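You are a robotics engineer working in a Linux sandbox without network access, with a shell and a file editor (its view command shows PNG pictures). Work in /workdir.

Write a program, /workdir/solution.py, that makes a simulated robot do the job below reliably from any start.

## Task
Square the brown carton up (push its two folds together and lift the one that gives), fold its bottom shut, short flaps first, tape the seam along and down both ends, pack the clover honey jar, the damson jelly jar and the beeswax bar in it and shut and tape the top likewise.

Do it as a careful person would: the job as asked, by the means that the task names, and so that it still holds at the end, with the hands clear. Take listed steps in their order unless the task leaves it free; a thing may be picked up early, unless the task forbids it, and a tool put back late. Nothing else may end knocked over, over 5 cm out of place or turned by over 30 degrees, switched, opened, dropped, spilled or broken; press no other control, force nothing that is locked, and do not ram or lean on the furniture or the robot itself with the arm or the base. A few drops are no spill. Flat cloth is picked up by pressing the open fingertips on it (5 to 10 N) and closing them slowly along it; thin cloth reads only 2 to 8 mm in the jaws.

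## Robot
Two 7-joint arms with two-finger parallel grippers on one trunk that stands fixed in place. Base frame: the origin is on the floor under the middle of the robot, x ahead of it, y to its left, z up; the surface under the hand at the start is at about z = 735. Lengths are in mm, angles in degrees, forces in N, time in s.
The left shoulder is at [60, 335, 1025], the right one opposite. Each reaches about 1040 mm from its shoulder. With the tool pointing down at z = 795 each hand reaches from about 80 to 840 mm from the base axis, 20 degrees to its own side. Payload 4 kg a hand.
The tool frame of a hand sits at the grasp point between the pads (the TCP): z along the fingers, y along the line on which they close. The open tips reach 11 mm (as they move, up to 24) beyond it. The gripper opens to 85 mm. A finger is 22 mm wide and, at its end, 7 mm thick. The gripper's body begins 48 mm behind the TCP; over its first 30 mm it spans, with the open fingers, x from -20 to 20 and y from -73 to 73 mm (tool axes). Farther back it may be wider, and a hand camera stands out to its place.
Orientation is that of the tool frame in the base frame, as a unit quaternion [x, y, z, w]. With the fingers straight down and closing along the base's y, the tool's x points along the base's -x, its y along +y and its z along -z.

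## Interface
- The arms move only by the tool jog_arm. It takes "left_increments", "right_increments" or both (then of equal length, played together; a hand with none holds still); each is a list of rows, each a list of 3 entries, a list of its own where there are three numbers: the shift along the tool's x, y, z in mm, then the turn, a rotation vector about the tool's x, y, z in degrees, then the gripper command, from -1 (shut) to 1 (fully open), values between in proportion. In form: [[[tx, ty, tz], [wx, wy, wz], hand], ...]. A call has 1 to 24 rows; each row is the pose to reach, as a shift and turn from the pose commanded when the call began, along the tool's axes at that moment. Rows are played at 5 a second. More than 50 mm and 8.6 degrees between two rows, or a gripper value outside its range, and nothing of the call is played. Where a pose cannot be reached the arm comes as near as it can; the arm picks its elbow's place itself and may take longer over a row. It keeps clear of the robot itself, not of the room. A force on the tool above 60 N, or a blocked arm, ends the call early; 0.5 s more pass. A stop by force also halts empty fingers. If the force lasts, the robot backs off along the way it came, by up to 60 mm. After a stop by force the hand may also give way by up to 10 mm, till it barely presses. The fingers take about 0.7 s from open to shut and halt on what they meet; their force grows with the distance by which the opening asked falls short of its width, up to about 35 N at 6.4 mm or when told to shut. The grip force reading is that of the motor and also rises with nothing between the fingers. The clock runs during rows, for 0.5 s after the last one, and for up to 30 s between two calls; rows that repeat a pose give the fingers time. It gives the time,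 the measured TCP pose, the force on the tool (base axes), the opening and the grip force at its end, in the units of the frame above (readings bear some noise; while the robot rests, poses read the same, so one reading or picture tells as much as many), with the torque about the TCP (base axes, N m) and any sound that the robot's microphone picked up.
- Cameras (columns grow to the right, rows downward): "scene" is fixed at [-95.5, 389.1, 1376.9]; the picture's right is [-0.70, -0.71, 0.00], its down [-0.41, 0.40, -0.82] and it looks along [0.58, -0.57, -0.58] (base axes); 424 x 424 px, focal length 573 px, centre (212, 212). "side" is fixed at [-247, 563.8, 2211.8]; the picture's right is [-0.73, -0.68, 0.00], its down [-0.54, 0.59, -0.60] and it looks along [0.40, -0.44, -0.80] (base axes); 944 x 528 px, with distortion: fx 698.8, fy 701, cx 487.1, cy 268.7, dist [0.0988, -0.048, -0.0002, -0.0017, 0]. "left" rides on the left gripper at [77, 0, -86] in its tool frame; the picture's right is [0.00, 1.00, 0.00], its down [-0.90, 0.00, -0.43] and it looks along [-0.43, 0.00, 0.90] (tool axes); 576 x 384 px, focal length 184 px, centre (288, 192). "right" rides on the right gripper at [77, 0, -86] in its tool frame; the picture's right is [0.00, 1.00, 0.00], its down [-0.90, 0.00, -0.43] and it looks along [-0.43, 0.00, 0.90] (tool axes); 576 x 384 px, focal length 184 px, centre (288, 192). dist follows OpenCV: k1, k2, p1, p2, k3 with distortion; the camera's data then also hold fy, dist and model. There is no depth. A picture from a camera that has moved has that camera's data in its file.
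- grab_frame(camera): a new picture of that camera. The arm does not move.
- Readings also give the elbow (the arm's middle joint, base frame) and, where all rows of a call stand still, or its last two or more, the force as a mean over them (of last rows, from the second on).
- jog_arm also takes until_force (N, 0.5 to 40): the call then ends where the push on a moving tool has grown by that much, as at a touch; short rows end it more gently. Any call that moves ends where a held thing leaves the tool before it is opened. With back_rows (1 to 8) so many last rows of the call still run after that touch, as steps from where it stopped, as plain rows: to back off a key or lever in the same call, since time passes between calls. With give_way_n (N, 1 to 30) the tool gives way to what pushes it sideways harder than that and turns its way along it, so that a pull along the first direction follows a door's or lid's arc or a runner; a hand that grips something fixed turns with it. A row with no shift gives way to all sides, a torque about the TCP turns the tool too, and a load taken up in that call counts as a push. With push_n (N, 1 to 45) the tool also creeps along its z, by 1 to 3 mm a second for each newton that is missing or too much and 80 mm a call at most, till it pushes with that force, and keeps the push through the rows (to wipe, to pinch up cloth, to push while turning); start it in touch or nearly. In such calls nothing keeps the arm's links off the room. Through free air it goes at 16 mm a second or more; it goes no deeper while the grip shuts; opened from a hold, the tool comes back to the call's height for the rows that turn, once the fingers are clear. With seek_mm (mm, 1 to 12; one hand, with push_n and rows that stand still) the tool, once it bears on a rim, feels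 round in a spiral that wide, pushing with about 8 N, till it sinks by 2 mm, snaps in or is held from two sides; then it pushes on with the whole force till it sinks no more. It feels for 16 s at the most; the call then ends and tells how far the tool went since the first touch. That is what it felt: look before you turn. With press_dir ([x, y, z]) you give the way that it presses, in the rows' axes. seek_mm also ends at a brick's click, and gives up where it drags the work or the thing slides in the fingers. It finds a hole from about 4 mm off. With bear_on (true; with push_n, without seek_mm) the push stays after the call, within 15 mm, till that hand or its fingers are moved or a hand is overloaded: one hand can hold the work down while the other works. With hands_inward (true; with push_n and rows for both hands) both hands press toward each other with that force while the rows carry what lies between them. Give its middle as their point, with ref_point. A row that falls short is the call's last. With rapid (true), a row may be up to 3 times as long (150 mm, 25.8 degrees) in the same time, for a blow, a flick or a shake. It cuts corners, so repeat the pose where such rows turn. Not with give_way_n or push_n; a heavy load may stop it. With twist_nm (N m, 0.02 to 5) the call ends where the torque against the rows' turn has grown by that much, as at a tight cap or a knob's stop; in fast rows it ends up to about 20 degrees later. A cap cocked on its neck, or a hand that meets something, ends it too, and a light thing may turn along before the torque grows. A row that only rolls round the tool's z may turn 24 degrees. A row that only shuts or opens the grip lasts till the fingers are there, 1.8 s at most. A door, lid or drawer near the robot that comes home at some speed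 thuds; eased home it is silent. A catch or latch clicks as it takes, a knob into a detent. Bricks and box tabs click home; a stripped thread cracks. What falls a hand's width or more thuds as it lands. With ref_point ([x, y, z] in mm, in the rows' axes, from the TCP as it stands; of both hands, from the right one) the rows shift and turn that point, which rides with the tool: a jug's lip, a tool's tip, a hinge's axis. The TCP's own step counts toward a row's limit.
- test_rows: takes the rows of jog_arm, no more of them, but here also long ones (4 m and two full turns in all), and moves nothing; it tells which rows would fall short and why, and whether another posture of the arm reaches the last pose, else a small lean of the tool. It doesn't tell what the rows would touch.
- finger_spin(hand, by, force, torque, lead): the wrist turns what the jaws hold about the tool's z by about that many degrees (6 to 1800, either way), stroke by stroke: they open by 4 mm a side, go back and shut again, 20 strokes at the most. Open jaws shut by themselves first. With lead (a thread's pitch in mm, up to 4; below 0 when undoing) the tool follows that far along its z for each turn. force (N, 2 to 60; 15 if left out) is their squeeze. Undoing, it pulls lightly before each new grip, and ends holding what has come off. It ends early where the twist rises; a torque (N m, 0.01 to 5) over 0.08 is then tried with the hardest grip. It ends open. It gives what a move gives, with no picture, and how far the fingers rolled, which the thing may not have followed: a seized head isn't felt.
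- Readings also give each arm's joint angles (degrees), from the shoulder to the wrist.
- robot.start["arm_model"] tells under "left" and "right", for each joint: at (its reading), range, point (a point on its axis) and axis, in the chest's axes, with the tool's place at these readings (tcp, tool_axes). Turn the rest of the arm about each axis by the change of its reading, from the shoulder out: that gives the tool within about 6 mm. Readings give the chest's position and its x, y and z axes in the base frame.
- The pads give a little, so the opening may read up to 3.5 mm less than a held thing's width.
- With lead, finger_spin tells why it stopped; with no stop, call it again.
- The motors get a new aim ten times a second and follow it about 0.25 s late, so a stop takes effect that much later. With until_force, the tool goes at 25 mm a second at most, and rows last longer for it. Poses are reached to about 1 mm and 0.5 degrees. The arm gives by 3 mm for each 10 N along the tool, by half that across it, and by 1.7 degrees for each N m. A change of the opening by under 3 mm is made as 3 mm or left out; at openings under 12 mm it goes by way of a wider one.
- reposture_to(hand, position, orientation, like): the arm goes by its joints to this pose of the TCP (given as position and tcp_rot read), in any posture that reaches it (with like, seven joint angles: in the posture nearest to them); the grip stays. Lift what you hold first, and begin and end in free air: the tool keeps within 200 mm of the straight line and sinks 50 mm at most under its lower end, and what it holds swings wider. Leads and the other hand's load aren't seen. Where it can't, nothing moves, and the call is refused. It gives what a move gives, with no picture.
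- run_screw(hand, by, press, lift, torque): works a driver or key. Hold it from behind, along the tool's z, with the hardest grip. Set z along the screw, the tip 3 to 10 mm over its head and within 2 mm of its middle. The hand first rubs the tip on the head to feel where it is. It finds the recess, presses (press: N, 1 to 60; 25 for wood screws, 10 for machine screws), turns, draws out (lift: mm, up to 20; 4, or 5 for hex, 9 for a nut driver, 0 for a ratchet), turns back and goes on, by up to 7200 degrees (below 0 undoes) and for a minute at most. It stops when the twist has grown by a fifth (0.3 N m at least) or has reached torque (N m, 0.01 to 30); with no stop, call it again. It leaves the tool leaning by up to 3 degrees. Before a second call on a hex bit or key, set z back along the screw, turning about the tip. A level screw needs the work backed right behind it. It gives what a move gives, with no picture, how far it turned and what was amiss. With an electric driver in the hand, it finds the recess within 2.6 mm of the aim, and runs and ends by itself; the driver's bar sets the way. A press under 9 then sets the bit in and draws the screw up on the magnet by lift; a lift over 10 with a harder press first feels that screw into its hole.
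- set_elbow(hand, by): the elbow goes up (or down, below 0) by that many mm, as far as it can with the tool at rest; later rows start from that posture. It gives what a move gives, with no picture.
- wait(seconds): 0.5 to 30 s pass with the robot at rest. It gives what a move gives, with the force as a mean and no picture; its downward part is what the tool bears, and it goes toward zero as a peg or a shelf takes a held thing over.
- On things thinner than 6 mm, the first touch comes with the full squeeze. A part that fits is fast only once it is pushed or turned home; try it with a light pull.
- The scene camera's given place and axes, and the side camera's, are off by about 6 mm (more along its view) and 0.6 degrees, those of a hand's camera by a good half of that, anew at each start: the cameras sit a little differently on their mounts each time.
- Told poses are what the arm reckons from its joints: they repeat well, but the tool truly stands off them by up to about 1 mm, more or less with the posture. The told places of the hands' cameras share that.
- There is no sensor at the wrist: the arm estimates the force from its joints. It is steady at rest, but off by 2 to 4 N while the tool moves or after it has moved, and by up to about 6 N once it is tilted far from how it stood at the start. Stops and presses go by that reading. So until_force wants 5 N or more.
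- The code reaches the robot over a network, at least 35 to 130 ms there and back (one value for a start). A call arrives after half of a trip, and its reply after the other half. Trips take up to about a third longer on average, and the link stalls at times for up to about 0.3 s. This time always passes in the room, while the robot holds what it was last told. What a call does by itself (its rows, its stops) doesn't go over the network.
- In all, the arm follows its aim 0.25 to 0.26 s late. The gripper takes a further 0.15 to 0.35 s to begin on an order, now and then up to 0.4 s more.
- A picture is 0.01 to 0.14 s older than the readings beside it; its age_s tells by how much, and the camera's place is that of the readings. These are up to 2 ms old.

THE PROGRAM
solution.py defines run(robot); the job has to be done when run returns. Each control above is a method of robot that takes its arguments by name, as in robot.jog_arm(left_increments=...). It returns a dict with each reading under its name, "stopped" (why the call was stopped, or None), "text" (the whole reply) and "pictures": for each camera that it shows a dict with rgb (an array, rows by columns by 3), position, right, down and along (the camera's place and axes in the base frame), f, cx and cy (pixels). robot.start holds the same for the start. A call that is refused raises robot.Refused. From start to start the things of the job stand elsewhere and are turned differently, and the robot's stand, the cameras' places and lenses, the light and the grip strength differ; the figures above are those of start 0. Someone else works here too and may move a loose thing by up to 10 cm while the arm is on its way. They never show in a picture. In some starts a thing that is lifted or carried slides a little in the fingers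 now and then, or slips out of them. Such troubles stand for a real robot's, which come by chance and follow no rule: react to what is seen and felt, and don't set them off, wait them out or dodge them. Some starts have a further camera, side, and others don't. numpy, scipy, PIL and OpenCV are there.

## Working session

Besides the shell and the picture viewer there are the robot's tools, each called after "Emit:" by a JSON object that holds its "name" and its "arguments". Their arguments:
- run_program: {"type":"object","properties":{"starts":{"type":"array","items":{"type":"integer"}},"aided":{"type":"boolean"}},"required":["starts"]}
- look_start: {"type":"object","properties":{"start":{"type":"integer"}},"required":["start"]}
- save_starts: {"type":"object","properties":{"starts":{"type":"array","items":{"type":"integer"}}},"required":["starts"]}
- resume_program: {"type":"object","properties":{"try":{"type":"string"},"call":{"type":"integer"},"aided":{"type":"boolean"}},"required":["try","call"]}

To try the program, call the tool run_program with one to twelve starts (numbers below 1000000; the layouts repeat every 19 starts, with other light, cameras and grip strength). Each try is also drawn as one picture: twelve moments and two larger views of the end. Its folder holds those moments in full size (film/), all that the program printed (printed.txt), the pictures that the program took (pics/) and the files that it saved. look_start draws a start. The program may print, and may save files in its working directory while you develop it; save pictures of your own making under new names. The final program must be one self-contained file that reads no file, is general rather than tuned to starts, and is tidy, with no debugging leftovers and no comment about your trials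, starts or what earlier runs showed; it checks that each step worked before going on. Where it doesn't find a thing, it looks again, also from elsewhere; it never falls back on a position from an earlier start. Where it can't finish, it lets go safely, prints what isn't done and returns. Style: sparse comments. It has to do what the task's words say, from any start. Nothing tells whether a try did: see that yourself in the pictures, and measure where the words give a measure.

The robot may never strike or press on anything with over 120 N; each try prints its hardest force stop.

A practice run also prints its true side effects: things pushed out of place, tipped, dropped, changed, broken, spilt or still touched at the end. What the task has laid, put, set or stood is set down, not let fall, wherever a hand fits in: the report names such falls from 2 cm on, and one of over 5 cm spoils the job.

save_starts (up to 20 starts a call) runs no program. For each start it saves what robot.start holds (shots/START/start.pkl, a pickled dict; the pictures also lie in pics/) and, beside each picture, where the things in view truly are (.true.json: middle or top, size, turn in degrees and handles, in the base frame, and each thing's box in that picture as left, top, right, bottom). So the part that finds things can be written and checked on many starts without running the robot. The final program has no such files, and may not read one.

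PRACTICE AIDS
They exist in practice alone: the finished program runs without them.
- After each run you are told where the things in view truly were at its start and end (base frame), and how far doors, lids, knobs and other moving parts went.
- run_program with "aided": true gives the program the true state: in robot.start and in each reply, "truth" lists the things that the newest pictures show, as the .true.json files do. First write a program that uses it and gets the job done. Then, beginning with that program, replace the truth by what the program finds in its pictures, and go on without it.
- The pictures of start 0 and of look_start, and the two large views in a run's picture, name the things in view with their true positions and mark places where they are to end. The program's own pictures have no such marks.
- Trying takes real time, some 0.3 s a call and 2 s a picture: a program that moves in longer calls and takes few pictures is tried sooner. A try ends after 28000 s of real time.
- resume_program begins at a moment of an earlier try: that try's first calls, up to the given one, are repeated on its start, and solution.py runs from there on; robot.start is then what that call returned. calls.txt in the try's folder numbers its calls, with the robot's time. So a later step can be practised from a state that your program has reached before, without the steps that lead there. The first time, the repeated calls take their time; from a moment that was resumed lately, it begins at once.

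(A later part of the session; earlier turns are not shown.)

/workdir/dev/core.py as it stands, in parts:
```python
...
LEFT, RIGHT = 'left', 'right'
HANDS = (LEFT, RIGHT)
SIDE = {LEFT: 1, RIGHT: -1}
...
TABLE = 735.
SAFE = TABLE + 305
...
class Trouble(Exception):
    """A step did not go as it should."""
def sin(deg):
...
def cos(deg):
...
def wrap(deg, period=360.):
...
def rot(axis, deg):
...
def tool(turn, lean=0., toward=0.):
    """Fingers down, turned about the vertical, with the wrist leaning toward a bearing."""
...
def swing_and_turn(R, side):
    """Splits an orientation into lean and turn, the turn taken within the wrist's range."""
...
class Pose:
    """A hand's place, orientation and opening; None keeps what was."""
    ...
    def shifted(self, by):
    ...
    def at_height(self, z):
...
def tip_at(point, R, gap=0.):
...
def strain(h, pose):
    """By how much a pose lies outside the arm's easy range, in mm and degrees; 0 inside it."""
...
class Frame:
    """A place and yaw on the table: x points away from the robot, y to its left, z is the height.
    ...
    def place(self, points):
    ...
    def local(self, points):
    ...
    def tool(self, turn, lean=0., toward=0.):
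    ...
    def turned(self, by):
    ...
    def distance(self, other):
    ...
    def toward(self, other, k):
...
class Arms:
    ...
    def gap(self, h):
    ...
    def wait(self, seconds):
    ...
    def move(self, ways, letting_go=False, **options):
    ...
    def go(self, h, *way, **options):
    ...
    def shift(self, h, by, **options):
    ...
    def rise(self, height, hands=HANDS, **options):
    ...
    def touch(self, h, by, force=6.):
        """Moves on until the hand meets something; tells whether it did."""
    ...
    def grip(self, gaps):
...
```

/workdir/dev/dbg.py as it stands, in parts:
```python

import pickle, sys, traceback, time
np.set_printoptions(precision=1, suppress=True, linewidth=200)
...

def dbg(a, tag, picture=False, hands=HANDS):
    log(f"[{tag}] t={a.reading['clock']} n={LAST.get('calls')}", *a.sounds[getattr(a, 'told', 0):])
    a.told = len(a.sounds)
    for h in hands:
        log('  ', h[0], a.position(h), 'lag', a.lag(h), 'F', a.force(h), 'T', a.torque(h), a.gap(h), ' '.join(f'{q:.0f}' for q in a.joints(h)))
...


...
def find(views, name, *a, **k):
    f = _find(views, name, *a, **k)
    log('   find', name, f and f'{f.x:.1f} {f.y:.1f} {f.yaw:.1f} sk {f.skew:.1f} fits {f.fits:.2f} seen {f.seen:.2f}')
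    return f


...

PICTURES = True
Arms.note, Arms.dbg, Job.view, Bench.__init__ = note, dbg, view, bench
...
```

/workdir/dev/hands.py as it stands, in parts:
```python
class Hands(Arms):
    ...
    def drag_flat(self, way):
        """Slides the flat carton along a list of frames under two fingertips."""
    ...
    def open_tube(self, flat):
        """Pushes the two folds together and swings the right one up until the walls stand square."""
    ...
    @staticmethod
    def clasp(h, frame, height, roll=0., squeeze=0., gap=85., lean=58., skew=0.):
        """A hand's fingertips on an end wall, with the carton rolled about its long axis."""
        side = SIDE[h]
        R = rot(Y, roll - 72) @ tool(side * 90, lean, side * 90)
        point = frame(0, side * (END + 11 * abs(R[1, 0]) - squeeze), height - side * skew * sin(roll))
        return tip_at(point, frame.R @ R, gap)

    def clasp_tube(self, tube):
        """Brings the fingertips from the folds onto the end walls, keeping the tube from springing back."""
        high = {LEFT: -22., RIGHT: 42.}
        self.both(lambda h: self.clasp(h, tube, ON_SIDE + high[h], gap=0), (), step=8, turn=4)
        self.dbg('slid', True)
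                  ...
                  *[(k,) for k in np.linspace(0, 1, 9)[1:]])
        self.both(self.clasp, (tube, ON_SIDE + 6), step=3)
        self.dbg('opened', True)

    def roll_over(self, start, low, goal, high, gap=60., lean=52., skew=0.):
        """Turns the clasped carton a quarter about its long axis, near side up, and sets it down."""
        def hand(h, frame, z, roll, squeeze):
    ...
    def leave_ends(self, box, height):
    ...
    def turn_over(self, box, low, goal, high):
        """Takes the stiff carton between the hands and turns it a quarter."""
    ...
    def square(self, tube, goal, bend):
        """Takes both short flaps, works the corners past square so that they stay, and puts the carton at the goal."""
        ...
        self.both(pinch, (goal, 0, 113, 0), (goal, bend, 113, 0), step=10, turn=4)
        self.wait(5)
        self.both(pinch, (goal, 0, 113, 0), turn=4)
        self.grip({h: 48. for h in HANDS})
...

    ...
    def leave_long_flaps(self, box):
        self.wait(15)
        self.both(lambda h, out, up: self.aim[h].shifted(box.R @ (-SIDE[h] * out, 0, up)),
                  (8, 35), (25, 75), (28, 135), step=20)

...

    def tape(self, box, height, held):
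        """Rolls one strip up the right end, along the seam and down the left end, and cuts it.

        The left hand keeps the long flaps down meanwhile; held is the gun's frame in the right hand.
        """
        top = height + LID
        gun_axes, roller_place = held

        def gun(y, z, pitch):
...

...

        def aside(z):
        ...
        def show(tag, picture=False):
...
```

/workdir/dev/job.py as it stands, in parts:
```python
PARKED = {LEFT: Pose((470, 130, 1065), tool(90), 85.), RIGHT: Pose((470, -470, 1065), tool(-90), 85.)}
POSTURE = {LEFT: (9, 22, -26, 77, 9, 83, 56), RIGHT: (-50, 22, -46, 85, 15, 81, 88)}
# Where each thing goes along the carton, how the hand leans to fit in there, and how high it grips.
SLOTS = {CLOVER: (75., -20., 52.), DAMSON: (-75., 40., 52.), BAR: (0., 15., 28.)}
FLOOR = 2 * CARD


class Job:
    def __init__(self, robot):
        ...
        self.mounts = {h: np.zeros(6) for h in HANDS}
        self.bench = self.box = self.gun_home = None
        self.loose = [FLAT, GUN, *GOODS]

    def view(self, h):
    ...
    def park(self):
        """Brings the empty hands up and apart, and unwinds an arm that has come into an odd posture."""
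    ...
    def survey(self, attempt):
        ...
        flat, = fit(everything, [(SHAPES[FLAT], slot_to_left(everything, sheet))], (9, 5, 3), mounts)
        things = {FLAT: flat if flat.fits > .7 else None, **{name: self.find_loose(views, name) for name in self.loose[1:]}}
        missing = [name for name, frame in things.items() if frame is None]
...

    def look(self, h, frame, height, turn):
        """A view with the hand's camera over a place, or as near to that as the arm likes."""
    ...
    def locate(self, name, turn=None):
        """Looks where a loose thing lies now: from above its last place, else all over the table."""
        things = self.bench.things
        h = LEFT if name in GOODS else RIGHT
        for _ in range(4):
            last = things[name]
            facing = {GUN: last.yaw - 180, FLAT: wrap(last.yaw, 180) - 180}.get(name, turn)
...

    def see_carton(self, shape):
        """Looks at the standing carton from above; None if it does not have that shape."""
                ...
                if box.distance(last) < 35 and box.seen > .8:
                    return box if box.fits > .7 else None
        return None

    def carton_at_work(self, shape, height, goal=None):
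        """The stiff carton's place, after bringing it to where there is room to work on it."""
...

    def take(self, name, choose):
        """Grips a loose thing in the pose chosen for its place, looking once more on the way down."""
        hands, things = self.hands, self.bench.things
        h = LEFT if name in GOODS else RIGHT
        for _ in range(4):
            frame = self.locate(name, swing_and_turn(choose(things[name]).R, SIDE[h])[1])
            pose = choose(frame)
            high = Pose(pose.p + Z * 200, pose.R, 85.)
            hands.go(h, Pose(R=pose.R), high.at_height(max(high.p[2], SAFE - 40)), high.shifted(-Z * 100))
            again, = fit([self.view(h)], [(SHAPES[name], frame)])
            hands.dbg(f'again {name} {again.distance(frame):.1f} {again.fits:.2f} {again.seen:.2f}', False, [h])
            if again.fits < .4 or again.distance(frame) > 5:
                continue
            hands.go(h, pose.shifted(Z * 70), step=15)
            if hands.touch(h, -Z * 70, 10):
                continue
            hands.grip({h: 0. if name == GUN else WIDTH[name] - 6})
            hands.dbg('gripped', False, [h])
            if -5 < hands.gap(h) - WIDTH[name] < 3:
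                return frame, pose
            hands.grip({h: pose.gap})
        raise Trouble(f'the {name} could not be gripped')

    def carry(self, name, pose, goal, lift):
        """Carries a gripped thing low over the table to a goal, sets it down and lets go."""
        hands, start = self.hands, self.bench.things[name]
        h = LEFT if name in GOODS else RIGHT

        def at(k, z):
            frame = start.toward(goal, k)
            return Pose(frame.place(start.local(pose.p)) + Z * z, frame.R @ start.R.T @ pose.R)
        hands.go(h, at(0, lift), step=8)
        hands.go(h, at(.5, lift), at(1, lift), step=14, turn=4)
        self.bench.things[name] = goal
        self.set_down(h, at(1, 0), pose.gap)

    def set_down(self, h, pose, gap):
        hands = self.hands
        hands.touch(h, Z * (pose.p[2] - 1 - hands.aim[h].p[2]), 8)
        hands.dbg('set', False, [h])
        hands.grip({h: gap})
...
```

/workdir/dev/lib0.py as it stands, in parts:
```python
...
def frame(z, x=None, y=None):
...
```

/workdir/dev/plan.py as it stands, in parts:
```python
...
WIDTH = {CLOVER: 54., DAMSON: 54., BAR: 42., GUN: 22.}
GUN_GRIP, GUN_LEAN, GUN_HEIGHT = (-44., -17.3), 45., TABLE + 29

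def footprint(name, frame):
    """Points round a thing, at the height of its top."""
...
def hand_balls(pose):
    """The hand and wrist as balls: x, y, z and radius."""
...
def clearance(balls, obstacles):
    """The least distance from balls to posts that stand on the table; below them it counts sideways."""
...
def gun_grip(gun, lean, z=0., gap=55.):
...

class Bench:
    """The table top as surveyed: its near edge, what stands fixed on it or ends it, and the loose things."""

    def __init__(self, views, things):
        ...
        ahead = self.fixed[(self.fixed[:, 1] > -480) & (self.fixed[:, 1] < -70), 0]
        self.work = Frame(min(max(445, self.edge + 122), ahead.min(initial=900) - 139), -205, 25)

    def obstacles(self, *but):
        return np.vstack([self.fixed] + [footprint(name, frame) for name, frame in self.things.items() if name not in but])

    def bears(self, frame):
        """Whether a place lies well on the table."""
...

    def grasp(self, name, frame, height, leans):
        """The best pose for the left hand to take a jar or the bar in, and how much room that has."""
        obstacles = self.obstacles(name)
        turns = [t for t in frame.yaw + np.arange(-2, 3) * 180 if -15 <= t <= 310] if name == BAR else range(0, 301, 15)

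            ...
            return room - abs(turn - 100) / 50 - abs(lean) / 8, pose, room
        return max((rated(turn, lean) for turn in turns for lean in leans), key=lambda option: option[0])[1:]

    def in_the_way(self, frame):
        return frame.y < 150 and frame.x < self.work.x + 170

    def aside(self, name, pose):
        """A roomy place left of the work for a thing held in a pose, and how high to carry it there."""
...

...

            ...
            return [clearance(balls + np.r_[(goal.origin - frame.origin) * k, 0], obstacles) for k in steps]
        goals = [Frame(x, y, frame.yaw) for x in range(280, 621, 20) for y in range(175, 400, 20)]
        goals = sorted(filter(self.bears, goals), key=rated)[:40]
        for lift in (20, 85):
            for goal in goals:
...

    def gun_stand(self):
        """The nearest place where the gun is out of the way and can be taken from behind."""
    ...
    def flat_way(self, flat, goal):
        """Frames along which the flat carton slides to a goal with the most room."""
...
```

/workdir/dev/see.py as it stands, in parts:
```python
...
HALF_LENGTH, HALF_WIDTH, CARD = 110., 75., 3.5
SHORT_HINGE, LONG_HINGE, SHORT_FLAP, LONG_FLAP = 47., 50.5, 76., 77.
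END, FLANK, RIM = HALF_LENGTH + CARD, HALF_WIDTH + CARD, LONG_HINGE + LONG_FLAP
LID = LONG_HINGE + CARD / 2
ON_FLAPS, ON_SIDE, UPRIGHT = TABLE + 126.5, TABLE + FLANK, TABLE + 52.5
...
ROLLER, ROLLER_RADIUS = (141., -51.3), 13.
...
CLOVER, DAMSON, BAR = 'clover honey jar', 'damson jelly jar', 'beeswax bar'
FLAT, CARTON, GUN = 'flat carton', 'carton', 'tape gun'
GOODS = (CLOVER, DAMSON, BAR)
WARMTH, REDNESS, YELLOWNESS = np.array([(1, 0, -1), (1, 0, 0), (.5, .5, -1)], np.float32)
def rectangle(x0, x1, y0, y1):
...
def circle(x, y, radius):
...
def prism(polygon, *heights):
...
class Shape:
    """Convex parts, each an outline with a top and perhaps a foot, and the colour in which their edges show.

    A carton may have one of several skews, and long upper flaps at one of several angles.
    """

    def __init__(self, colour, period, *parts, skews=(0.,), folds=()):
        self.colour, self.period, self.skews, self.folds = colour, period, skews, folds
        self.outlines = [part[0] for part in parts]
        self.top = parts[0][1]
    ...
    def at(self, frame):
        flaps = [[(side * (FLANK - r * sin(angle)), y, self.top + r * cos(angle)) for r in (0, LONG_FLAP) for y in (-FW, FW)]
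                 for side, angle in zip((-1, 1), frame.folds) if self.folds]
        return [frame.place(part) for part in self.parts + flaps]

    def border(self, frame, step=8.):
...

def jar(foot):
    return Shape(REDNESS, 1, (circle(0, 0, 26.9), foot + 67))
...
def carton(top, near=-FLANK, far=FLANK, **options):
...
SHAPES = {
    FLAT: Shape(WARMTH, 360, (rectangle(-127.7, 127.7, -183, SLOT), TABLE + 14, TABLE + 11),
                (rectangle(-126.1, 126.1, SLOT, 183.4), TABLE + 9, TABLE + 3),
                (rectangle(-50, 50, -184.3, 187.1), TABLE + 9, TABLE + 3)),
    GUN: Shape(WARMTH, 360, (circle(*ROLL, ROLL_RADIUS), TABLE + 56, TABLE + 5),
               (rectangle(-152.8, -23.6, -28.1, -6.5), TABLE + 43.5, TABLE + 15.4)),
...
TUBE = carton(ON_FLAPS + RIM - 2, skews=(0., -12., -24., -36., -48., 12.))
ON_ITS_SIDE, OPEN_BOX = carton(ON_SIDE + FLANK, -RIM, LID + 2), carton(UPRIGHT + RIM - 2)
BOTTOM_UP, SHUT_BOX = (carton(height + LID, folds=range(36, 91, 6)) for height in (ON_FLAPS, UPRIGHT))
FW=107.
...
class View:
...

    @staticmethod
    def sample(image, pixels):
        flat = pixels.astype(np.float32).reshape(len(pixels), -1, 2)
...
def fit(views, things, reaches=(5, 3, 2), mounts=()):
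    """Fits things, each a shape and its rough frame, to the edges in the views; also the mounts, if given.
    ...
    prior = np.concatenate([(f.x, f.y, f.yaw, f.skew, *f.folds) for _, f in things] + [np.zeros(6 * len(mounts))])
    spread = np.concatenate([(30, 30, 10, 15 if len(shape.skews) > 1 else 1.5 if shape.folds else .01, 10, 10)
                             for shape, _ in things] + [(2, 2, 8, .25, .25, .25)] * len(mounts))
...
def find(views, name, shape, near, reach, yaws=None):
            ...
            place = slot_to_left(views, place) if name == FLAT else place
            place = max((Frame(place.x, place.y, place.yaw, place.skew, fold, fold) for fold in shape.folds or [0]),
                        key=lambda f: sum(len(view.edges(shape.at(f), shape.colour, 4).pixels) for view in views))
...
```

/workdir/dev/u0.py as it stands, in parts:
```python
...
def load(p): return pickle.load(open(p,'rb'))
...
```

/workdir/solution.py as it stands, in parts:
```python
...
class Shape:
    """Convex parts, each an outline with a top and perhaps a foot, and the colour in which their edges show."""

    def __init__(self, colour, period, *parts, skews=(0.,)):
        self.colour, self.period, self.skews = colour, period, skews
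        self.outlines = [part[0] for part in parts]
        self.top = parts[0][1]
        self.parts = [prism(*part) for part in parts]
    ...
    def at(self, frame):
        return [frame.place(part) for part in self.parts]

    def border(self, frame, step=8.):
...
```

View /workdir/v/a.png

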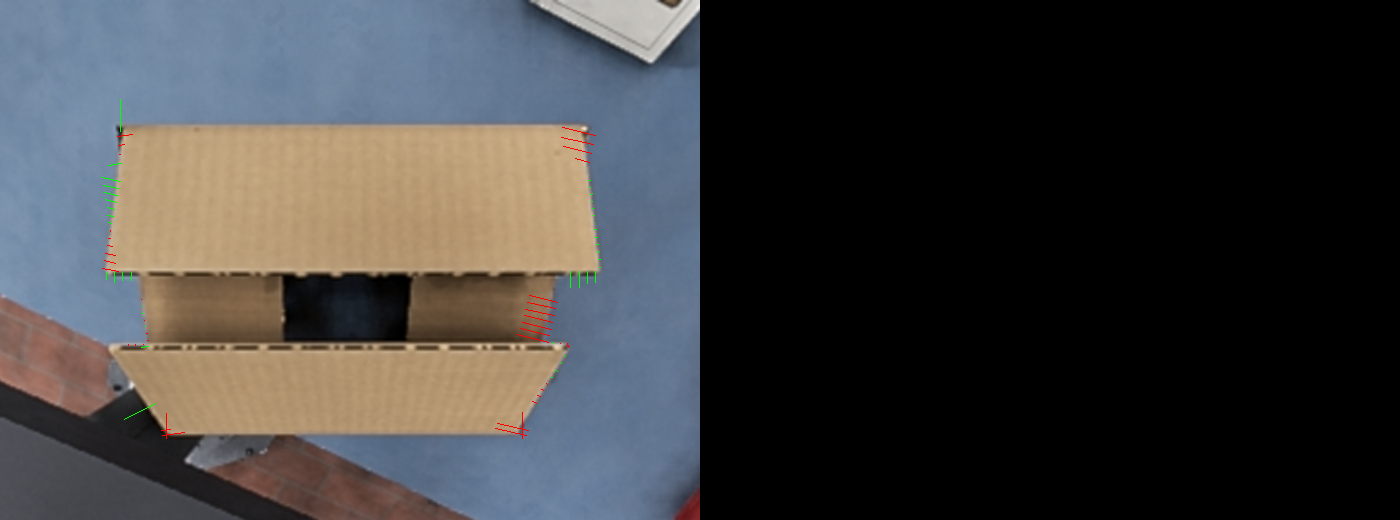

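```bash
cd /workdir/dev; python3 - <<'EOF'
s=open('see.py').read()
s=s.replace('''    """Convex parts, each an outline with a top and perhaps a foot, and the colour in which their edges show.

    A carton may have one of several skews, and long upper flaps at one of several angles.
    """

    def __init__(self, colour, period, *parts, skews=(0.,), folds=()):
        self.colour, self.period, self.skews, self.folds = colour, period, skews, folds
''','''    """Convex parts, each an outline with a top and perhaps a foot, and the colour in which their edges show."""
    folds, give = (0.,), .01

    def __init__(self, colour, period, *parts, skews=(0.,)):
        self.colour, self.period, self.skews = colour, period, skews
''')
s=s.replace('''        flaps = [[(side * (FLANK - r * sin(angle)), y, self.top + r * cos(angle)) for r in (0, LONG_FLAP) for y in (-FW, FW)]
                 for side, angle in zip((-1, 1), frame.folds) if self.folds]
        return [frame.place(part) for part in self.parts + flaps]
''','''        return [frame.place(part) for part in self.parts]
''')
s=s.replace('''def jar(foot):''','''class Folded(Shape):
    """The carton with its upper short flaps folded in, and the long ones at the frame's angles."""
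    folds, give = range(36, 91, 6), 2.

    def __init__(self, height):
        super().__init__(WARMTH, 180, (rectangle(-FLANK, FLANK, -END, END), height + LID))
        self.hinge = height + LONG_HINGE
        self.parts = [np.vstack([prism(rectangle(-FLANK, FLANK, -HALF_LENGTH, HALF_LENGTH), self.hinge + 1),
                                 prism(rectangle(-HALF_WIDTH, HALF_WIDTH, -END, END), height + SHORT_HINGE, TABLE + 2)])]

    def at(self, frame):
        flaps = [[(side * (HALF_WIDTH + CARD * cos(a) - r * sin(a)), y, self.hinge + CARD * sin(a) + r * cos(a))
                  for r in (12, LONG_FLAP) for y in (-FW, FW)] for side, a in zip((-1, 1), frame.folds)]
        return [frame.place(part) for part in self.parts + flaps]


def jar(foot):''')
s=s.replace("BOTTOM_UP, SHUT_BOX = (carton(height + LID, folds=range(36, 91, 6)) for height in (ON_FLAPS, UPRIGHT))","BOTTOM_UP, SHUT_BOX = Folded(ON_FLAPS), Folded(UPRIGHT)")
s=s.replace("15 if len(shape.skews) > 1 else 1.5 if shape.folds else .01, 10, 10)","15 if len(shape.skews) > 1 else shape.give, 10, 10)")
s=s.replace("for fold in shape.folds or [0])","for fold in shape.folds)")
open('see.py','w').write(s)
EOF
for w in 105. 106. 108. 109. 107.; do sed -i "s/^FW=.*/FW=$w/" see.py; python3 u7.py 047 30:BOTTOM_UP; done
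```

```text
30:BOTTOM_UP [ 439.8 -207.9    0. ] 27.73077807645285 -2.8773654877619688 0.8164251207729468 (np.float64(48.02995831302166), np.float64(46.762655116710995))
30:BOTTOM_UP [ 440.1 -208.6    0. ] 27.74537051225561 -2.52798613640069 0.8564356435643564 (np.float64(54.301012699229986), np.float64(49.0247270105797))
30:BOTTOM_UP [ 439.8 -208.     0. ] 27.735102006374174 -3.2374686198337033 0.8894230769230769 (np.float64(54.345855541818985), np.float64(53.07423479164165))
30:BOTTOM_UP [ 439.6 -207.5    0. ] 27.736464872696917 -3.2074763727070197 0.8826291079812206 (np.float64(54.35143491522357), np.float64(53.021421401134575))
30:BOTTOM_UP [ 439.9 -208.2    0. ] 27.73145918255048 -2.7281762811855006 0.8627450980392157 (np.float64(54.38725432620142), np.float64(53.00188861146281))
```

```bash
cd /workdir/dev; python3 - <<'EOF'
s=open('see.py').read()
s=s.replace("FW=107.\n","").replace("(-FW, FW)","(-108, 108)")
open('see.py','w').write(s)

s=open('hands.py').read()
s=s.replace("        self.wait(5)\n","        self.wait(15)\n")
old=s[s.index("    @staticmethod\n    def clasp(h"):s.index("    def clasp_tube")]
s=s.replace(old,"")
s=s.replace("self.clasp(","clasp(").replace("self.clasp,","clasp,")
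open('hands.py','w').write(s)

s=open('plan.py').read()
s=s.replace('''class Bench:''','''def clasp(h, frame, height, roll=0., squeeze=0., gap=85., lean=58., skew=0.):
    """A hand's fingertips on an end wall, with the carton rolled about its long axis."""
    side = SIDE[h]
    R = rot(Y, roll - 72) @ tool(side * 90, lean, side * 90)
    point = frame(0, side * (END + 11 * abs(R[1, 0]) - squeeze), height - side * skew * sin(roll))
    return tip_at(point, frame.R @ R, gap)


class Bench:''')
s=s.replace('''ahead.min(initial=900) - 139), -205, 25)
''','''ahead.min(initial=900) - 139), -205, 25)
        self.halfway = Frame(self.work.x, self.work.y - 45, 12)
        self.swept = np.vstack([hand_balls(clasp(LEFT, frame, height, 0, -22)) for frame, height in
                                ((self.work.turned(-25), ON_SIDE - 22), (self.halfway, ON_SIDE), (self.work, ON_FLAPS))])
''')
s=s.replace('''    def in_the_way(self, frame):
        return frame.y < 150 and frame.x < self.work.x + 170
''','''    def in_the_way(self, name, frame, margin=0.):
        points = footprint(name, frame)
        on_work = (points[:, 1] < 60 + margin) & (points[:, 0] < self.work.x + 145 + margin)
        return on_work.any() or clearance(self.swept, points) < 20 + margin
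''')
s=s.replace('''        goals = [Frame(x, y, frame.yaw) for x in range(280, 621, 20) for y in range(175, 400, 20)]
        goals = sorted(filter(self.bears, goals), key=rated)[:40]
''','''        goals = [Frame(x, y, frame.yaw) for x in range(280, 621, 20) for y in range(115, 400, 20)]
        goals = sorted((goal for goal in goals if self.bears(goal) and not self.in_the_way(name, goal, 10)), key=rated)[:40]
''')
open('plan.py','w').write(s)

s=open('job.py').read()
a=s.index("    def take(self, name, choose):")
s=s[:a]+'''    def take(self, name, choose):
        """Grips a loose thing in the pose chosen for its place, looking once more on the way down."""
        hands, things = self.hands, self.bench.things
        h = HAND[name]
        for _ in range(4):
            frame = self.locate(name, swing_and_turn(choose(things[name]).R, SIDE[h])[1])
            pose = choose(frame)
            high = Pose(pose.p + Z * 200, pose.R, 85.)
            hands.go(h, Pose(R=pose.R), high.at_height(max(high.p[2], SAFE - 40)), high.shifted(-Z * 100))
            again, = fit([self.view(h)], [(SHAPES[name], frame)])
            hands.dbg(f'again {name} {again.distance(frame):.1f} {again.fits:.2f} {again.seen:.2f}', False, [h])
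            if again.fits < .4 or again.distance(frame) > 5:
                continue
            hands.go(h, pose.shifted(Z * 70), step=15)
            if hands.touch(h, -Z * 70, 10):
                continue
            hands.grip({h: 0. if name == GUN else WIDTH[name] - 6})
            hands.dbg('gripped', False, [h])
            if self.holds(name):
                self.held = name, pose
                return frame, pose
            hands.grip({h: pose.gap})
        raise Trouble(f'the {name} could not be gripped')

    def holds(self, name):
        return -4.5 < self.hands.gap(HAND[name]) - WIDTH[name] < 3

    def set_down(self, pose, gap):
        """Lowers what a hand holds until it stands, lets go and lifts the fingers off it."""
        hands, h = self.hands, HAND[self.held[0]]
        hands.touch(h, Z * (pose.p[2] - 1 - hands.aim[h].p[2]), 8)
        hands.dbg('set', False, [h])
        hands.move({h: [Pose(gap=gap)] * 6}, letting_go=True)
        self.held = None
        hands.shift(h, Z * 50, step=15, letting_go=True)

    def put_back(self):
        name, pose = self.held
        hands, h = self.hands, HAND[name]
        hands.rise(SAFE - 20, [h], step=20)
        hands.go(h, Pose(pose.p, pose.R).at_height(SAFE - 20), Pose(pose.p + Z * 30), step=25, turn=6)
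        self.set_down(pose, pose.gap)

    def carry(self, goal, lift):
        """Carries what a hand holds low over the table to a goal and sets it down."""
        name, pose = self.held
        hands, h, start = self.hands, HAND[name], self.bench.things[name]

        def at(k, z):
            frame = start.toward(goal, k)
            return Pose(frame.place(start.local(pose.p)) + Z * z, frame.R @ start.R.T @ pose.R)
        hands.go(h, at(0, lift), step=8)
        hands.go(h, at(.5, lift), at(1, lift), step=14, turn=4)
        self.bench.things[name] = goal
        self.set_down(at(1, 0), pose.gap)

    def move_gun(self, goal, arrived):
        """Slides the gun to a goal, unless it has arrived where it should be."""
        for attempt in range(4):
            if arrived(self.locate(GUN)):
                return
            if attempt < 3:
                gun, _ = self.take(GUN, lambda gun: gun_grip(gun, 0))
                self.gun_home = self.gun_home or gun
                self.carry(Frame(goal.x, goal.y, gun.yaw + wrap(goal.yaw - gun.yaw)), 4)
        raise Trouble('the tape gun does not stay where it is laid')

    def ready_gun(self):
        def handy(gun):
            return gun.y < -605 and gun.x < 570 and -5 < gun.yaw < 32 and strain(RIGHT, gun_grip(gun, GUN_LEAN)) < 8
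        self.move_gun(self.bench.gun_stand(), handy)

    def make_room(self, attempt):
        """Moves the gun and whatever lies on the work place aside."""
        bench = self.bench

        def hinders(name):
            _, lean, height = SLOTS[name]
            frame = bench.things[name]
            return bench.in_the_way(name, frame) or bench.grasp(name, frame, TABLE + height, [lean])[1] < 8
        for name in sorted(set(GOODS) & set(bench.things), key=lambda name: -bench.things[name].y):
            if hinders(name):
                height = TABLE + SLOTS[name][2]
                _, pose = self.take(name, lambda frame: bench.grasp(name, frame, height, (0, 20, 35, -20))[0])
                self.carry(*bench.aside(name, pose))
                if bench.in_the_way(name, self.locate(name, 90)):
                    raise Trouble(f'the {name} is still in the way')
        self.park()
        self.ready_gun()

    def stand_up(self, attempt):
        """Slides the flat carton to the work place, opens it and stands it on its top flaps."""
        hands, bench = self.hands, self.bench
        if not (self.box and self.see_carton(TUBE)):
            tube = hands.open_tube(self.flat_at_work())
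            hands.clasp_tube(tube)
            self.box = Frame(bench.work.x, bench.work.y, 3)
            hands.roll_over(tube, ON_SIDE + 6, self.box, ON_FLAPS, 85., 58., 8.)
            hands.leave_ends(self.box, ON_FLAPS)
            self.park()
            if not self.see_carton(TUBE):
                raise Trouble('the carton does not stand')
        del bench.things[FLAT]

    def flat_at_work(self):
        bench = self.bench
        goal = Frame(bench.work.x, bench.work.y - HALF_WIDTH)
        for _ in range(7):
            flat = self.locate(FLAT)
            flat = Frame(flat.x, flat.y, wrap(flat.yaw))
            if abs(flat.x - goal.x) < 10 and abs(flat.y - goal.y) < 20 and abs(flat.yaw) < 4:
                return flat
            step = goal if abs(flat.yaw) < 80 else goal.turned(flat.yaw - 70 * np.sign(flat.yaw))
            self.hands.drag_flat([flat] + bench.flat_way(flat, step))
            bench.things[FLAT] = step
            self.park()
        raise Trouble('the flat carton does not slide to the work place')

    def square_up(self, attempt):
        work = self.bench.work
        for _ in range(4):
            tube = self.see_carton(TUBE)
            if tube is None:
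                raise Trouble('the carton does not stand')
            if abs(tube.skew) < 5 and tube.distance(work) < 15 and abs(tube.yaw - work.yaw) < 6:
                return
            self.hands.square(tube, work, 45. if tube.skew < -3 else 0.)
            self.box = work
            self.park()
        raise Trouble('the corners do not stay square')

    def fold_bottom(self, attempt):
        if attempt == 0 or not self.folded(BOTTOM_UP):
            if attempt:
                self.square_up(attempt)
            self.hands.fold_bottom(Frame(self.box.x, self.box.y, self.box.yaw + self.box.skew / 3))
            self.park()
            if not self.folded(BOTTOM_UP):
                raise Trouble('the flaps do not stay folded')

    def folded(self, shape, angle=42.):
        box = self.see_carton(shape)
        return box is not None and min(box.folds) > angle

    def seal(self, shape, height):
        """Tapes the upper seam and lays the gun down again."""
        hands = self.hands
        self.ready_gun()
        box = self.carton_at_work(shape, height)
        gun, pose = self.take(GUN, lambda gun: gun_grip(gun, GUN_LEAN))
        hands.shift(RIGHT, Z * 12, step=4)
        hands.tape(box, height, pose.R.T @ gun.R, pose.R.T @ (gun(*ROLLER, GUN_HEIGHT) - pose.p))
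        self.put_back()
        self.park()
        if not self.folded(shape, 80.):
            raise Trouble('the tape does not hold the flaps')
        self.taped(self.box, height)

    def taped(self, box, height):
        for h in HANDS:
            self.look(h, Frame(*box(0, SIDE[h] * 250)[:2]), SAFE + 30, box.yaw + SIDE[h] * 90 - 180 * (h == LEFT) * 0)
            self.look(h, Frame(*box(0, SIDE[h] * 230)[:2]), height + 220, box.yaw - 180 * (h == RIGHT))
            self.park()

    def turn_upright(self, attempt):
        work, halfway = self.bench.work, self.bench.halfway
        if attempt == 0 or self.folded(BOTTOM_UP, 80.):
            self.hands.turn_over(self.carton_at_work(BOTTOM_UP, ON_FLAPS), ON_FLAPS, halfway, ON_SIDE)
            self.box = halfway
            self.park()
        if attempt == 0 or self.see_carton(ON_ITS_SIDE):
            self.hands.turn_over(self.carton_at_work(ON_ITS_SIDE, ON_SIDE, halfway), ON_SIDE, work, UPRIGHT)
            self.box = work
            self.park()
        if not self.see_carton(OPEN_BOX):
            raise Trouble('the carton does not stand upright')

    def pack(self, name):
        hands, bench = self.hands, self.bench
        y, lean, height = SLOTS[name]
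        box = self.carton_at_work(OPEN_BOX, UPRIGHT)
        self.park()
        frame, pose = self.take(name, lambda frame: bench.grasp(name, frame, TABLE + height, [lean])[0])
        goal = Pose(box(0, y, TABLE + FLOOR + height), box.tool(90, lean, 90))
        high = Pose(box(0, y * .55, UPRIGHT + 200), box.tool(90, max(lean, 0), 90))
        rim = Pose(box(0, y * .7, TABLE + 160), box.tool(90, max(lean, -12), 90))
        hands.shift(LEFT, Z * 12, step=5)
        self.view(LEFT)
        hands.rise(high.p[2], [LEFT], step=25)
        hands.go(LEFT, Pose((min(pose.p[0], box.x), max(pose.p[1], 130), high.p[2])), high, step=25)
        self.view(LEFT)
        hands.go(LEFT, rim, goal.shifted(Z * 50), step=15, turn=4)
        self.set_down(goal, WIDTH[name] + 7)
        hands.go(LEFT, rim, high, step=20)
        del bench.things[name]
        self.park()

    def fold_top(self, attempt):
        if attempt == 0 or not self.folded(SHUT_BOX):
            self.hands.fold_top(self.carton_at_work(OPEN_BOX, UPRIGHT))
            self.park()
            if not self.folded(SHUT_BOX):
                raise Trouble('the flaps do not stay folded')

    def tidy(self, attempt):
        home = self.gun_home
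        if home:
            self.move_gun(home, lambda gun: gun.distance(home) < 20 and abs(wrap(gun.yaw - home.yaw)) < 10)
        self.park()

    def recover(self):
        """Draws the hands back from the work, puts back what one of them holds, and parks them."""
        hands = self.hands
        if self.held and not self.holds(self.held[0]):
            self.held = None
        for h in HANDS:
            aim = hands.aim[h]
            if aim.p[2] < SAFE - 30 and not (self.held and HAND[self.held[0]] == h):
                hands.attempt({h: [Pose(gap=min(85., hands.gap(h) + 10))] * 5})
                hands.attempt({h: [hands.aim[h].shifted(-aim.R[:, 2] * 35)]}, step=10)
                hands.attempt({h: [hands.aim[h].at_height(SAFE)]}, step=20)
        if self.held:
            hands.attempt({h: [PARKED[h]] for h in HANDS if h != HAND[self.held[0]]})
            self.put_back()
        self.park()

    def run(self):
        steps = [('find the things', self.survey), ('make room', self.make_room),
                 ('open the carton', self.stand_up), ('square it up', self.square_up),
                 ('fold the bottom', self.fold_bottom), ('tape the bottom', lambda _: self.seal(BOTTOM_UP, ON_FLAPS)),
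                 ('turn the carton upright', self.turn_upright),
                 *[('pack the ' + name, lambda _, name=name: self.pack(name)) for name in GOODS],
                 ('fold the top', self.fold_top), ('tape the top', lambda _: self.seal(SHUT_BOX, UPRIGHT)),
                 ('put the tape gun back', self.tidy)]
        steps = steps[FIRST(self):]
        for k, (what, step) in enumerate(steps):
            self.hands.dbg('STEP ' + what, False, [], self)
            if not self.persist(what, step):
                if step != self.tidy:
                    self.persist(*steps[-1])
                print('Not done: ' + ', '.join(what for what, _ in steps[k:-1] or steps[-1:]))
                return
        print('Done.')

    def persist(self, what, step):
        for attempt in range(TRIES):
            try:
                step(attempt)
                return True
            except Trouble as trouble:
                self.hands.dbg('trouble', True)
                print(f'Trouble at "{what}": {trouble}')
            try:
                self.recover()
            except Trouble as trouble:
                self.hands.dbg('trouble', True)
                print(f'Trouble in letting go: {trouble}')
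        return False


def run(robot):
    Job(robot).run()
'''
s=s.replace('''        self.bench = self.box = self.gun_home = None
        self.loose = [FLAT, GUN, *GOODS]
''','''        self.bench = self.box = self.gun_home = self.held = None
''')
s=s.replace("for name in self.loose[1:]}}","for name in (GUN, *GOODS)}}")
s=s.replace("        h = LEFT if name in GOODS else RIGHT\n        for _ in range(4):\n            last","        h = HAND[name]\n        for _ in range(4):\n            last")
s=s.replace("FLOOR = 2 * CARD\n","FLOOR = 2 * CARD\nHAND = {FLAT: RIGHT, GUN: RIGHT, **dict.fromkeys(GOODS, LEFT)}\nTRIES = 2\n")
s=s.replace("return box if box.fits > .7 else None","return box if box.fits > .6 else None")
open('job.py','w').write(s)

s=open('hands.py').read()
s=s.replace("def tape(self, box, height, held):","def tape(self, box, height, gun_axes, roller_place):")
s=s.replace("The left hand keeps the long flaps down meanwhile; held is the gun's frame in the right hand.","The left hand keeps the long flaps down meanwhile. The gun's axes and roller are given in the right tool's frame.")
s=s.replace("        gun_axes, roller_place = held\n","")
open('hands.py','w').write(s)

s=open('dbg.py').read()
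s=s.replace("def dbg(a, tag, picture=False, hands=HANDS):\n","""def F(f): return f and (f.x, f.y, f.yaw, f.skew)
def G(t): return t and Frame(*t)


def FIRST(job):
    if not RESUME: return 0
    D = pickle.load(open(glob.glob(f'/workdir/runs/{RESUME[0]}/step{RESUME[1]:02d}.pkl')[0], 'rb'))
    b = job.bench = Bench.__new__(Bench); b.__dict__.update(D['bench'])
    b.things = {k: G(v) for k, v in D['things'].items()}; b.work, b.halfway = G(D['work']), G(D['halfway'])
    job.box, job.gun_home = G(D['box']), G(D['home'])
    for h in HANDS: job.mounts[h][:] = D['mounts'][h]
    LAST['step'] = RESUME[1]; LAST['calls'] = D['calls']; LAST['mounts'] = job.mounts
    return RESUME[1]


def dbg(a, tag, picture=False, hands=HANDS, job=None):
    if job:
        k = LAST['step'] = LAST.get('step', 0) + 1
        b = job.bench
        if b: pickle.dump(dict(bench={k: v for k, v in b.__dict__.items() if k not in ('things', 'work', 'halfway')}, things={k: F(v) for k, v in b.things.items()},
                               work=F(b.work), halfway=F(b.halfway), box=F(job.box), home=F(job.gun_home), mounts=job.mounts, calls=LAST.get('calls')), open(f'step{k - 1:02d}.pkl', 'wb'))
        tag += f' #{k - 1}'
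""")
s=s.replace("import pickle, sys,","import glob, pickle, sys,")
s=s.replace("PICTURES = True","PICTURES = False\nRESUME = None")
s=s.replace("fits {f.fits:.2f} seen {f.seen:.2f}')","fits {f.fits:.2f} seen {f.seen:.2f}' + (f' folds {np.array(f.folds)}' if f.folds[0] > 1 else ''))")
open('dbg.py','w').write(s)
EOF
sed -i 's/box.yaw + SIDE\[h\] \* 90 - 180 \* (h == LEFT) \* 0/box.yaw + SIDE[h] * 270/' job.py; grep -n "def taped" -A6 job.py; cat u6.py
```

```text
283:    def taped(self, box, height):
284-        for h in HANDS:
285-            self.look(h, Frame(*box(0, SIDE[h] * 250)[:2]), SAFE + 30, box.yaw + SIDE[h] * 270)
286-            self.look(h, Frame(*box(0, SIDE[h] * 230)[:2]), height + 220, box.yaw - 180 * (h == RIGHT))
287-            self.park()
288-
289-    def turn_upright(self, attempt):
exec(open('u0.py').read()); exec(open('plan.py').read())
ims=[]
for s in (13,15,2,6,17):
    T=things(s); V={}; mounts={h:np.zeros(6) for h in HANDS}
    for h in HANDS:
        D=[load(f'/workdir/runs/046_start{s}/s{k}{h}.pkl') for k in range(3)]
        V[h]=[View(d['pic'],mounts[h]) for d in D]
    t0=time.time(); A=V[LEFT]+V[RIGHT]
    sheet,=search(A,SHEET,Frame(460,-130),330,cell=5.)
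    flat,=fit(A,[(SHAPES[FLAT],slot_to_left(A,sheet))],(9,5,3),list(mounts.values()))
    F={FLAT:flat,GUN:find(V[RIGHT],GUN,SHAPES[GUN],Frame(480,-500),330)}
    for k in GOODS: F[k]=find(V[LEFT],k,SHAPES[k],Frame(480,150),380)
    B=Bench(A,F)
    im=np.full((400,750,3),255,np.uint8); P=lambda p:(int((600-p[1])/2),int((900-p[0])/2))
    def dots(pts,c):
        for p in pts: cv2.circle(im,P(p),1,c,-1)
    dots(B.obstacles(),(0,0,0)); cv2.line(im,P((B.edge,600)),P((B.edge,-900)),(0,150,0))
    print(s,'edge',B.edge,'cx',B.work.x,len(B.fixed),f't={time.time()-t0:.1f}')
    g=B.gun_stand(); B.things[GUN]=g; dots(footprint(GUN,g),(0,0,255))
    for k in GOODS:
        if B.in_the_way(F[k]):
            pose,room=B.grasp(k,F[k],TABLE+(52 if k!=BAR else 28),(0,20,35,-20)); goal,lift=B.aside(k,pose)
            print('  ',k,swing_and_turn(pose.R,1),room,goal.origin,lift); cv2.line(im,P(F[k].origin),P(goal.origin),(255,0,0)); B.things[k]=goal; dots(footprint(k,goal),(0,0,255))
            for b in hand_balls(pose): cv2.circle(im,P(b),int(b[3]/2),(200,200,0))
    for f in B.flat_way(flat,Frame(B.work.x,-280,0))[1::2]: dots(footprint(FLAT,f),(200,0,200))
    print('  rooms',[round(B.grasp(k,B.things[k],TABLE+z,(l,))[1]) for k,z,l in zip(GOODS,(52,52,28),(-20,40,15))],f't={time.time()-t0:.1f}')
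    ims.append(im)
ims.append(im*0)
cv2.imwrite('/workdir/v/a.png',np.vstack([np.hstack(ims[k:k+2]) for k in (0,2,4)]))
```

```bash
cd /workdir/dev; python3 - <<'EOF'
s=open('job.py').read()
a=s.index("    def taped(self, box, height):"); b=s.index("    def turn_upright")
s=s[:a]+'''    def taped(self, box, height):
        for h in HANDS:
            self.look(h, Frame(*box(0, SIDE[h] * 240)[:2]), height + 160, box.yaw - 180 * (h == RIGHT))
            self.park()

'''+s[b:]
open('job.py','w').write(s)
s=open('u6.py').read()
s=s.replace("B.in_the_way(F[k])","B.in_the_way(k,F[k])").replace("    g=B.gun_stand()","    for b in B.swept: cv2.circle(im,P(b),int(b[3]/2),(200,200,200))\n    g=B.gun_stand()")
open('u6.py','w').write(s)
EOF
./mk.sh core.py see.py plan.py hands.py job.py dbg.py; python3 -m pyflakes ../solution.py 2>/dev/null | head; python3 u6.py
```

```text
13 edge 280.0 cx 445.0 966 t=0.9
   clover honey jar (array([ 0.2, -0.3,  0. ]), 30.0) 25.0 [540. 115.   0.] 20
   damson jelly jar (array([ 0., -0.,  0.]), 105.0) 25.0 [420. 175.   0.] 20
  rooms [25, 25, 25] t=1.7
15 edge 230.0 cx 445.0 1222 t=0.9
   clover honey jar (array([ 0., -0.,  0.]), 120.0) 25.0 [500. 115.   0.] 20
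   beeswax bar (array([ 0., -0.,  0.]), 147.8121993822125) 25.0 [320. 195.   0.] 20
  rooms [25, 25, -46] t=2.1
2 edge 160.0 cx 411.0 1388 t=0.9
   clover honey jar (array([ 0., -0.,  0.]), 105.0) 25.0 [420. 135.   0.] 85
   damson jelly jar (array([ 0., -0.,  0.]), 105.0) 25.0 [340. 235.   0.] 20
  rooms [25, 25, 25] t=2.5
6 edge 280.0 cx 445.0 985 t=0.8
  rooms [25, 25, 25] t=1.4
17 edge 335.0 cx 457.0 840 t=0.8
  rooms [25, 25, 25] t=1.3
```

```bash
cd /workdir/dev; python3 - <<'EOF'
s=open('job.py').read()
blk='''# Where each thing goes along the carton, how the hand leans to fit in there, and how high it grips.
SLOTS = {CLOVER: (75., -20., 52.), DAMSON: (-75., 40., 52.), BAR: (0., 15., 28.)}
'''
s=s.replace(blk,'')
s=s.replace('''
        def hinders(name):
            _, lean, height = SLOTS[name]
            frame = bench.things[name]
            return bench.in_the_way(name, frame) or bench.grasp(name, frame, TABLE + height, [lean])[1] < 8
''','')
s=s.replace('''            if hinders(name):
                height = TABLE + SLOTS[name][2]
                _, pose = self.take(name, lambda frame: bench.grasp(name, frame, height, (0, 20, 35, -20))[0])
''','''            if bench.in_the_way(name, bench.things[name]) or bench.grasp(name, bench.things[name])[1] < 8:
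                _, pose = self.take(name, lambda frame: bench.grasp(name, frame, (0, 20, 35, -20))[0])
''')
s=s.replace("bench.grasp(name, frame, TABLE + height, [lean])[0])","bench.grasp(name, frame)[0])")
open('job.py','w').write(s)
s=open('plan.py').read()
s=s.replace("GUN_GRIP, GUN_LEAN,",blk+"GUN_GRIP, GUN_LEAN,")
s=s.replace('''    def grasp(self, name, frame, height, leans):
        """The best pose for the left hand to take a jar or the bar in, and how much room that has."""
        obstacles = self.obstacles(name)
''','''    def grasp(self, name, frame, leans=()):
        """The best pose to take a jar or the bar in, by default leaning as for packing, and how much room that has."""
        obstacles, height = self.obstacles(name), TABLE + SLOTS[name][2]
''')
s=s.replace("for turn in turns for lean in leans), key=lambda option: option[0])[1:]","for turn in turns for lean in leans or SLOTS[name][1:2]),\n                   key=lambda option: option[0])[1:]")
s=s.replace('''        goals = sorted((goal for goal in goals if self.bears(goal) and not self.in_the_way(name, goal, 10)), key=rated)[:40]
''','''        goals = sorted((goal for goal in goals if self.bears(goal) and not self.in_the_way(name, goal, 10)), key=rated)
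        goals = [goal for goal in goals[:60] if self.grasp(name, goal)[1] > 15]
''')
open('plan.py','w').write(s)
s=open('u6.py').read()
s=s.replace("B.grasp(k,F[k],TABLE+(52 if k!=BAR else 28),(0,20,35,-20))","B.grasp(k,F[k],(0,20,35,-20))").replace("B.grasp(k,B.things[k],TABLE+z,(l,))","B.grasp(k,B.things[k])")
open('u6.py','w').write(s)
EOF
./mk.sh core.py see.py plan.py hands.py job.py dbg.py; python3 u6.py
```

```text
13 edge 280.0 cx 445.0 966 t=0.8
   clover honey jar (array([ 0.2, -0.3,  0. ]), 30.0) 25.0 [540. 115.   0.] 20
   damson jelly jar (array([ 0., -0.,  0.]), 105.0) 25.0 [420. 175.   0.] 20
  rooms [25, 25, 25] t=2.3
15 edge 230.0 cx 445.0 1222 t=0.8
   clover honey jar (array([ 0., -0.,  0.]), 120.0) 25.0 [500. 115.   0.] 20
   beeswax bar (array([ 0., -0.,  0.]), 147.8121993822125) 25.0 [420. 375.   0.] 20
  rooms [25, 25, 22] t=2.6
2 edge 160.0 cx 411.0 1388 t=0.8
   clover honey jar (array([ 0., -0.,  0.]), 105.0) 25.0 [420. 135.   0.] 85
   damson jelly jar (array([ 0., -0.,  0.]), 105.0) 25.0 [340. 235.   0.] 20
  rooms [25, 25, 25] t=3.7
6 edge 280.0 cx 445.0 985 t=0.8
  rooms [25, 25, 25] t=1.3
17 edge 335.0 cx 457.0 840 t=0.8
  rooms [25, 25, 25] t=1.3
```

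Emit:
{"name": "run_program", "arguments": {"starts": [6], "aided": true}}

```text
start 6: the program ran to its end; ended at 856 s after 388 calls; force stops 0; side effects: none; picture: runs/048_start6/film.png
truly, at the start (base frame, mm): brown carton middle [392.0, 60.0, 737.0], turned -90.0 degrees; clover honey jar middle [414.0, 227.0, 768.0], turned 62.0 degrees; brown carton inside top [347.0, 60.0, 813.0], turned -90.0 degrees; damson jelly jar middle [560.0, 214.0, 768.0], turned 101.0 degrees; beeswax bar middle [678.0, 147.0, 747.0], turned -32.0 degrees; brown carton back top flap middle [480.0, -91.0, 746.0], turned to 0.0 degrees (shut 90.0, open 0.0); brown carton back wall middle [391.0, -90.0, 746.0], turned to 178.0 degrees (shut 90.0, open 0.0); brown carton right wall middle [391.0, -126.0, 739.0], turned to 2.0 degrees (shut 90.0, open 0.0); brown carton front top flap middle [481.0, 59.0, 737.0], turned to 0.0 degrees (shut 90.0, open 0.0); carton leaflet middle [792.0, -161.0, 868.0], turned -79.0 degrees; brown carton left top flap middle [477.0, 94.0, 743.0], turned to 0.0 degrees (shut 90.0, open 0.0); brown carton back bottom flap middle [302.0, -90.0, 746.0], turned to 0.0 degrees (shut 90.0, open 0.0); brown carton right bottom flap middle [306.0, -125.0, 739.0], turned to -0.0 degrees (shut 90.0, open 0.0); brown carton left wall middle [392.0, 95.0, 743.0], turned to 2.0 degrees (shut 90.0, open 0.0); brown carton front bottom flap middle [303.0, 60.0, 737.0], turned to 0.0 degrees (shut 90.0, open 0.0); brown carton left bottom flap middle [307.0, 95.0, 743.0], turned to 0.0 degrees (shut 90.0, open 0.0)
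truly, at the end (base frame, mm): brown carton middle [515.0, -174.0, 787.0], turned -66.0 degrees; clover honey jar middle [416.0, -139.0, 775.0], turned 70.0 degrees; brown carton inside top [445.0, -205.0, 743.0], turned -66.0 degrees; damson jelly jar middle [477.0, -275.0, 775.0], turned 111.0 degrees; beeswax bar middle [445.0, -205.0, 754.0], turned -65.0 degrees; brown carton right top flap middle [475.0, -274.0, 834.0], turned to 89.7 degrees (shut 90.0, open 0.0); brown carton right wall middle [491.0, -309.0, 787.0], turned to 88.9 degrees (shut 90.0, open 0.0); red tape gun middle [562.0, -498.0, 764.0], turned 14.0 degrees; brown carton back top flap middle [411.0, -223.0, 838.0], turned to 89.9 degrees (shut 90.0, open 0.0); brown carton left top flap middle [416.0, -139.0, 834.0], turned to 89.7 degrees (shut 90.0, open 0.0); brown carton front top flap middle [480.0, -190.0, 838.0], turned to 90.0 degrees (shut 90.0, open 0.0); brown carton left wall middle [400.0, -104.0, 787.0], turned to 88.9 degrees (shut 90.0, open 0.0); brown carton back wall middle [376.0, -239.0, 787.0], turned to 91.1 degrees (shut 90.0, open 0.0); brown carton back bottom flap middle [411.0, -223.0, 737.0], turned to 90.0 degrees (shut 90.0, open 0.0); brown carton left bottom flap middle [416.0, -139.0, 740.0], turned to 89.7 degrees (shut 90.0, open 0.0); brown carton front bottom flap middle [480.0, -190.0, 737.0], turned to 90.0 degrees (shut 90.0, open 0.0)
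truly, parts that move: brown carton back top flap turns from 90 (shut) to 0 (open) degrees: 0 at the start, -0.3 to 90.3 on the way, 89.9 at the end; brown carton back wall turns from 90 (shut) to 0 (open) degrees: 178 at the start, 46.1 to 178 on the way, 91.1 at the end; brown carton right wall turns from 90 (shut) to 0 (open) degrees: 2 at the start, 2 to 133.9 on the way, 88.9 at the end; brown carton front top flap turns from 90 (shut) to 0 (open) degrees: 0 at the start, -0.3 to 91.2 on the way, 90 at the end; brown carton left top flap turns from 90 (shut) to 0 (open) degrees: 0 at the start, 0 to 110.3 on the way, 89.7 at the end; brown carton back bottom flap turns from 90 (shut) to 0 (open) degrees: 0 at the start, 0 to 90.3 on the way, 90 at the end; brown carton right bottom flap turns from 90 (shut) to 0 (open) degrees: -0 at the start, -0.5 to 147.5 on the way, 89.7 at the end; brown carton left wall turns from 90 (shut) to 0 (open) degrees: 2 at the start, 2 to 133.9 on the way, 88.9 at the end
Done.
real 1486
```

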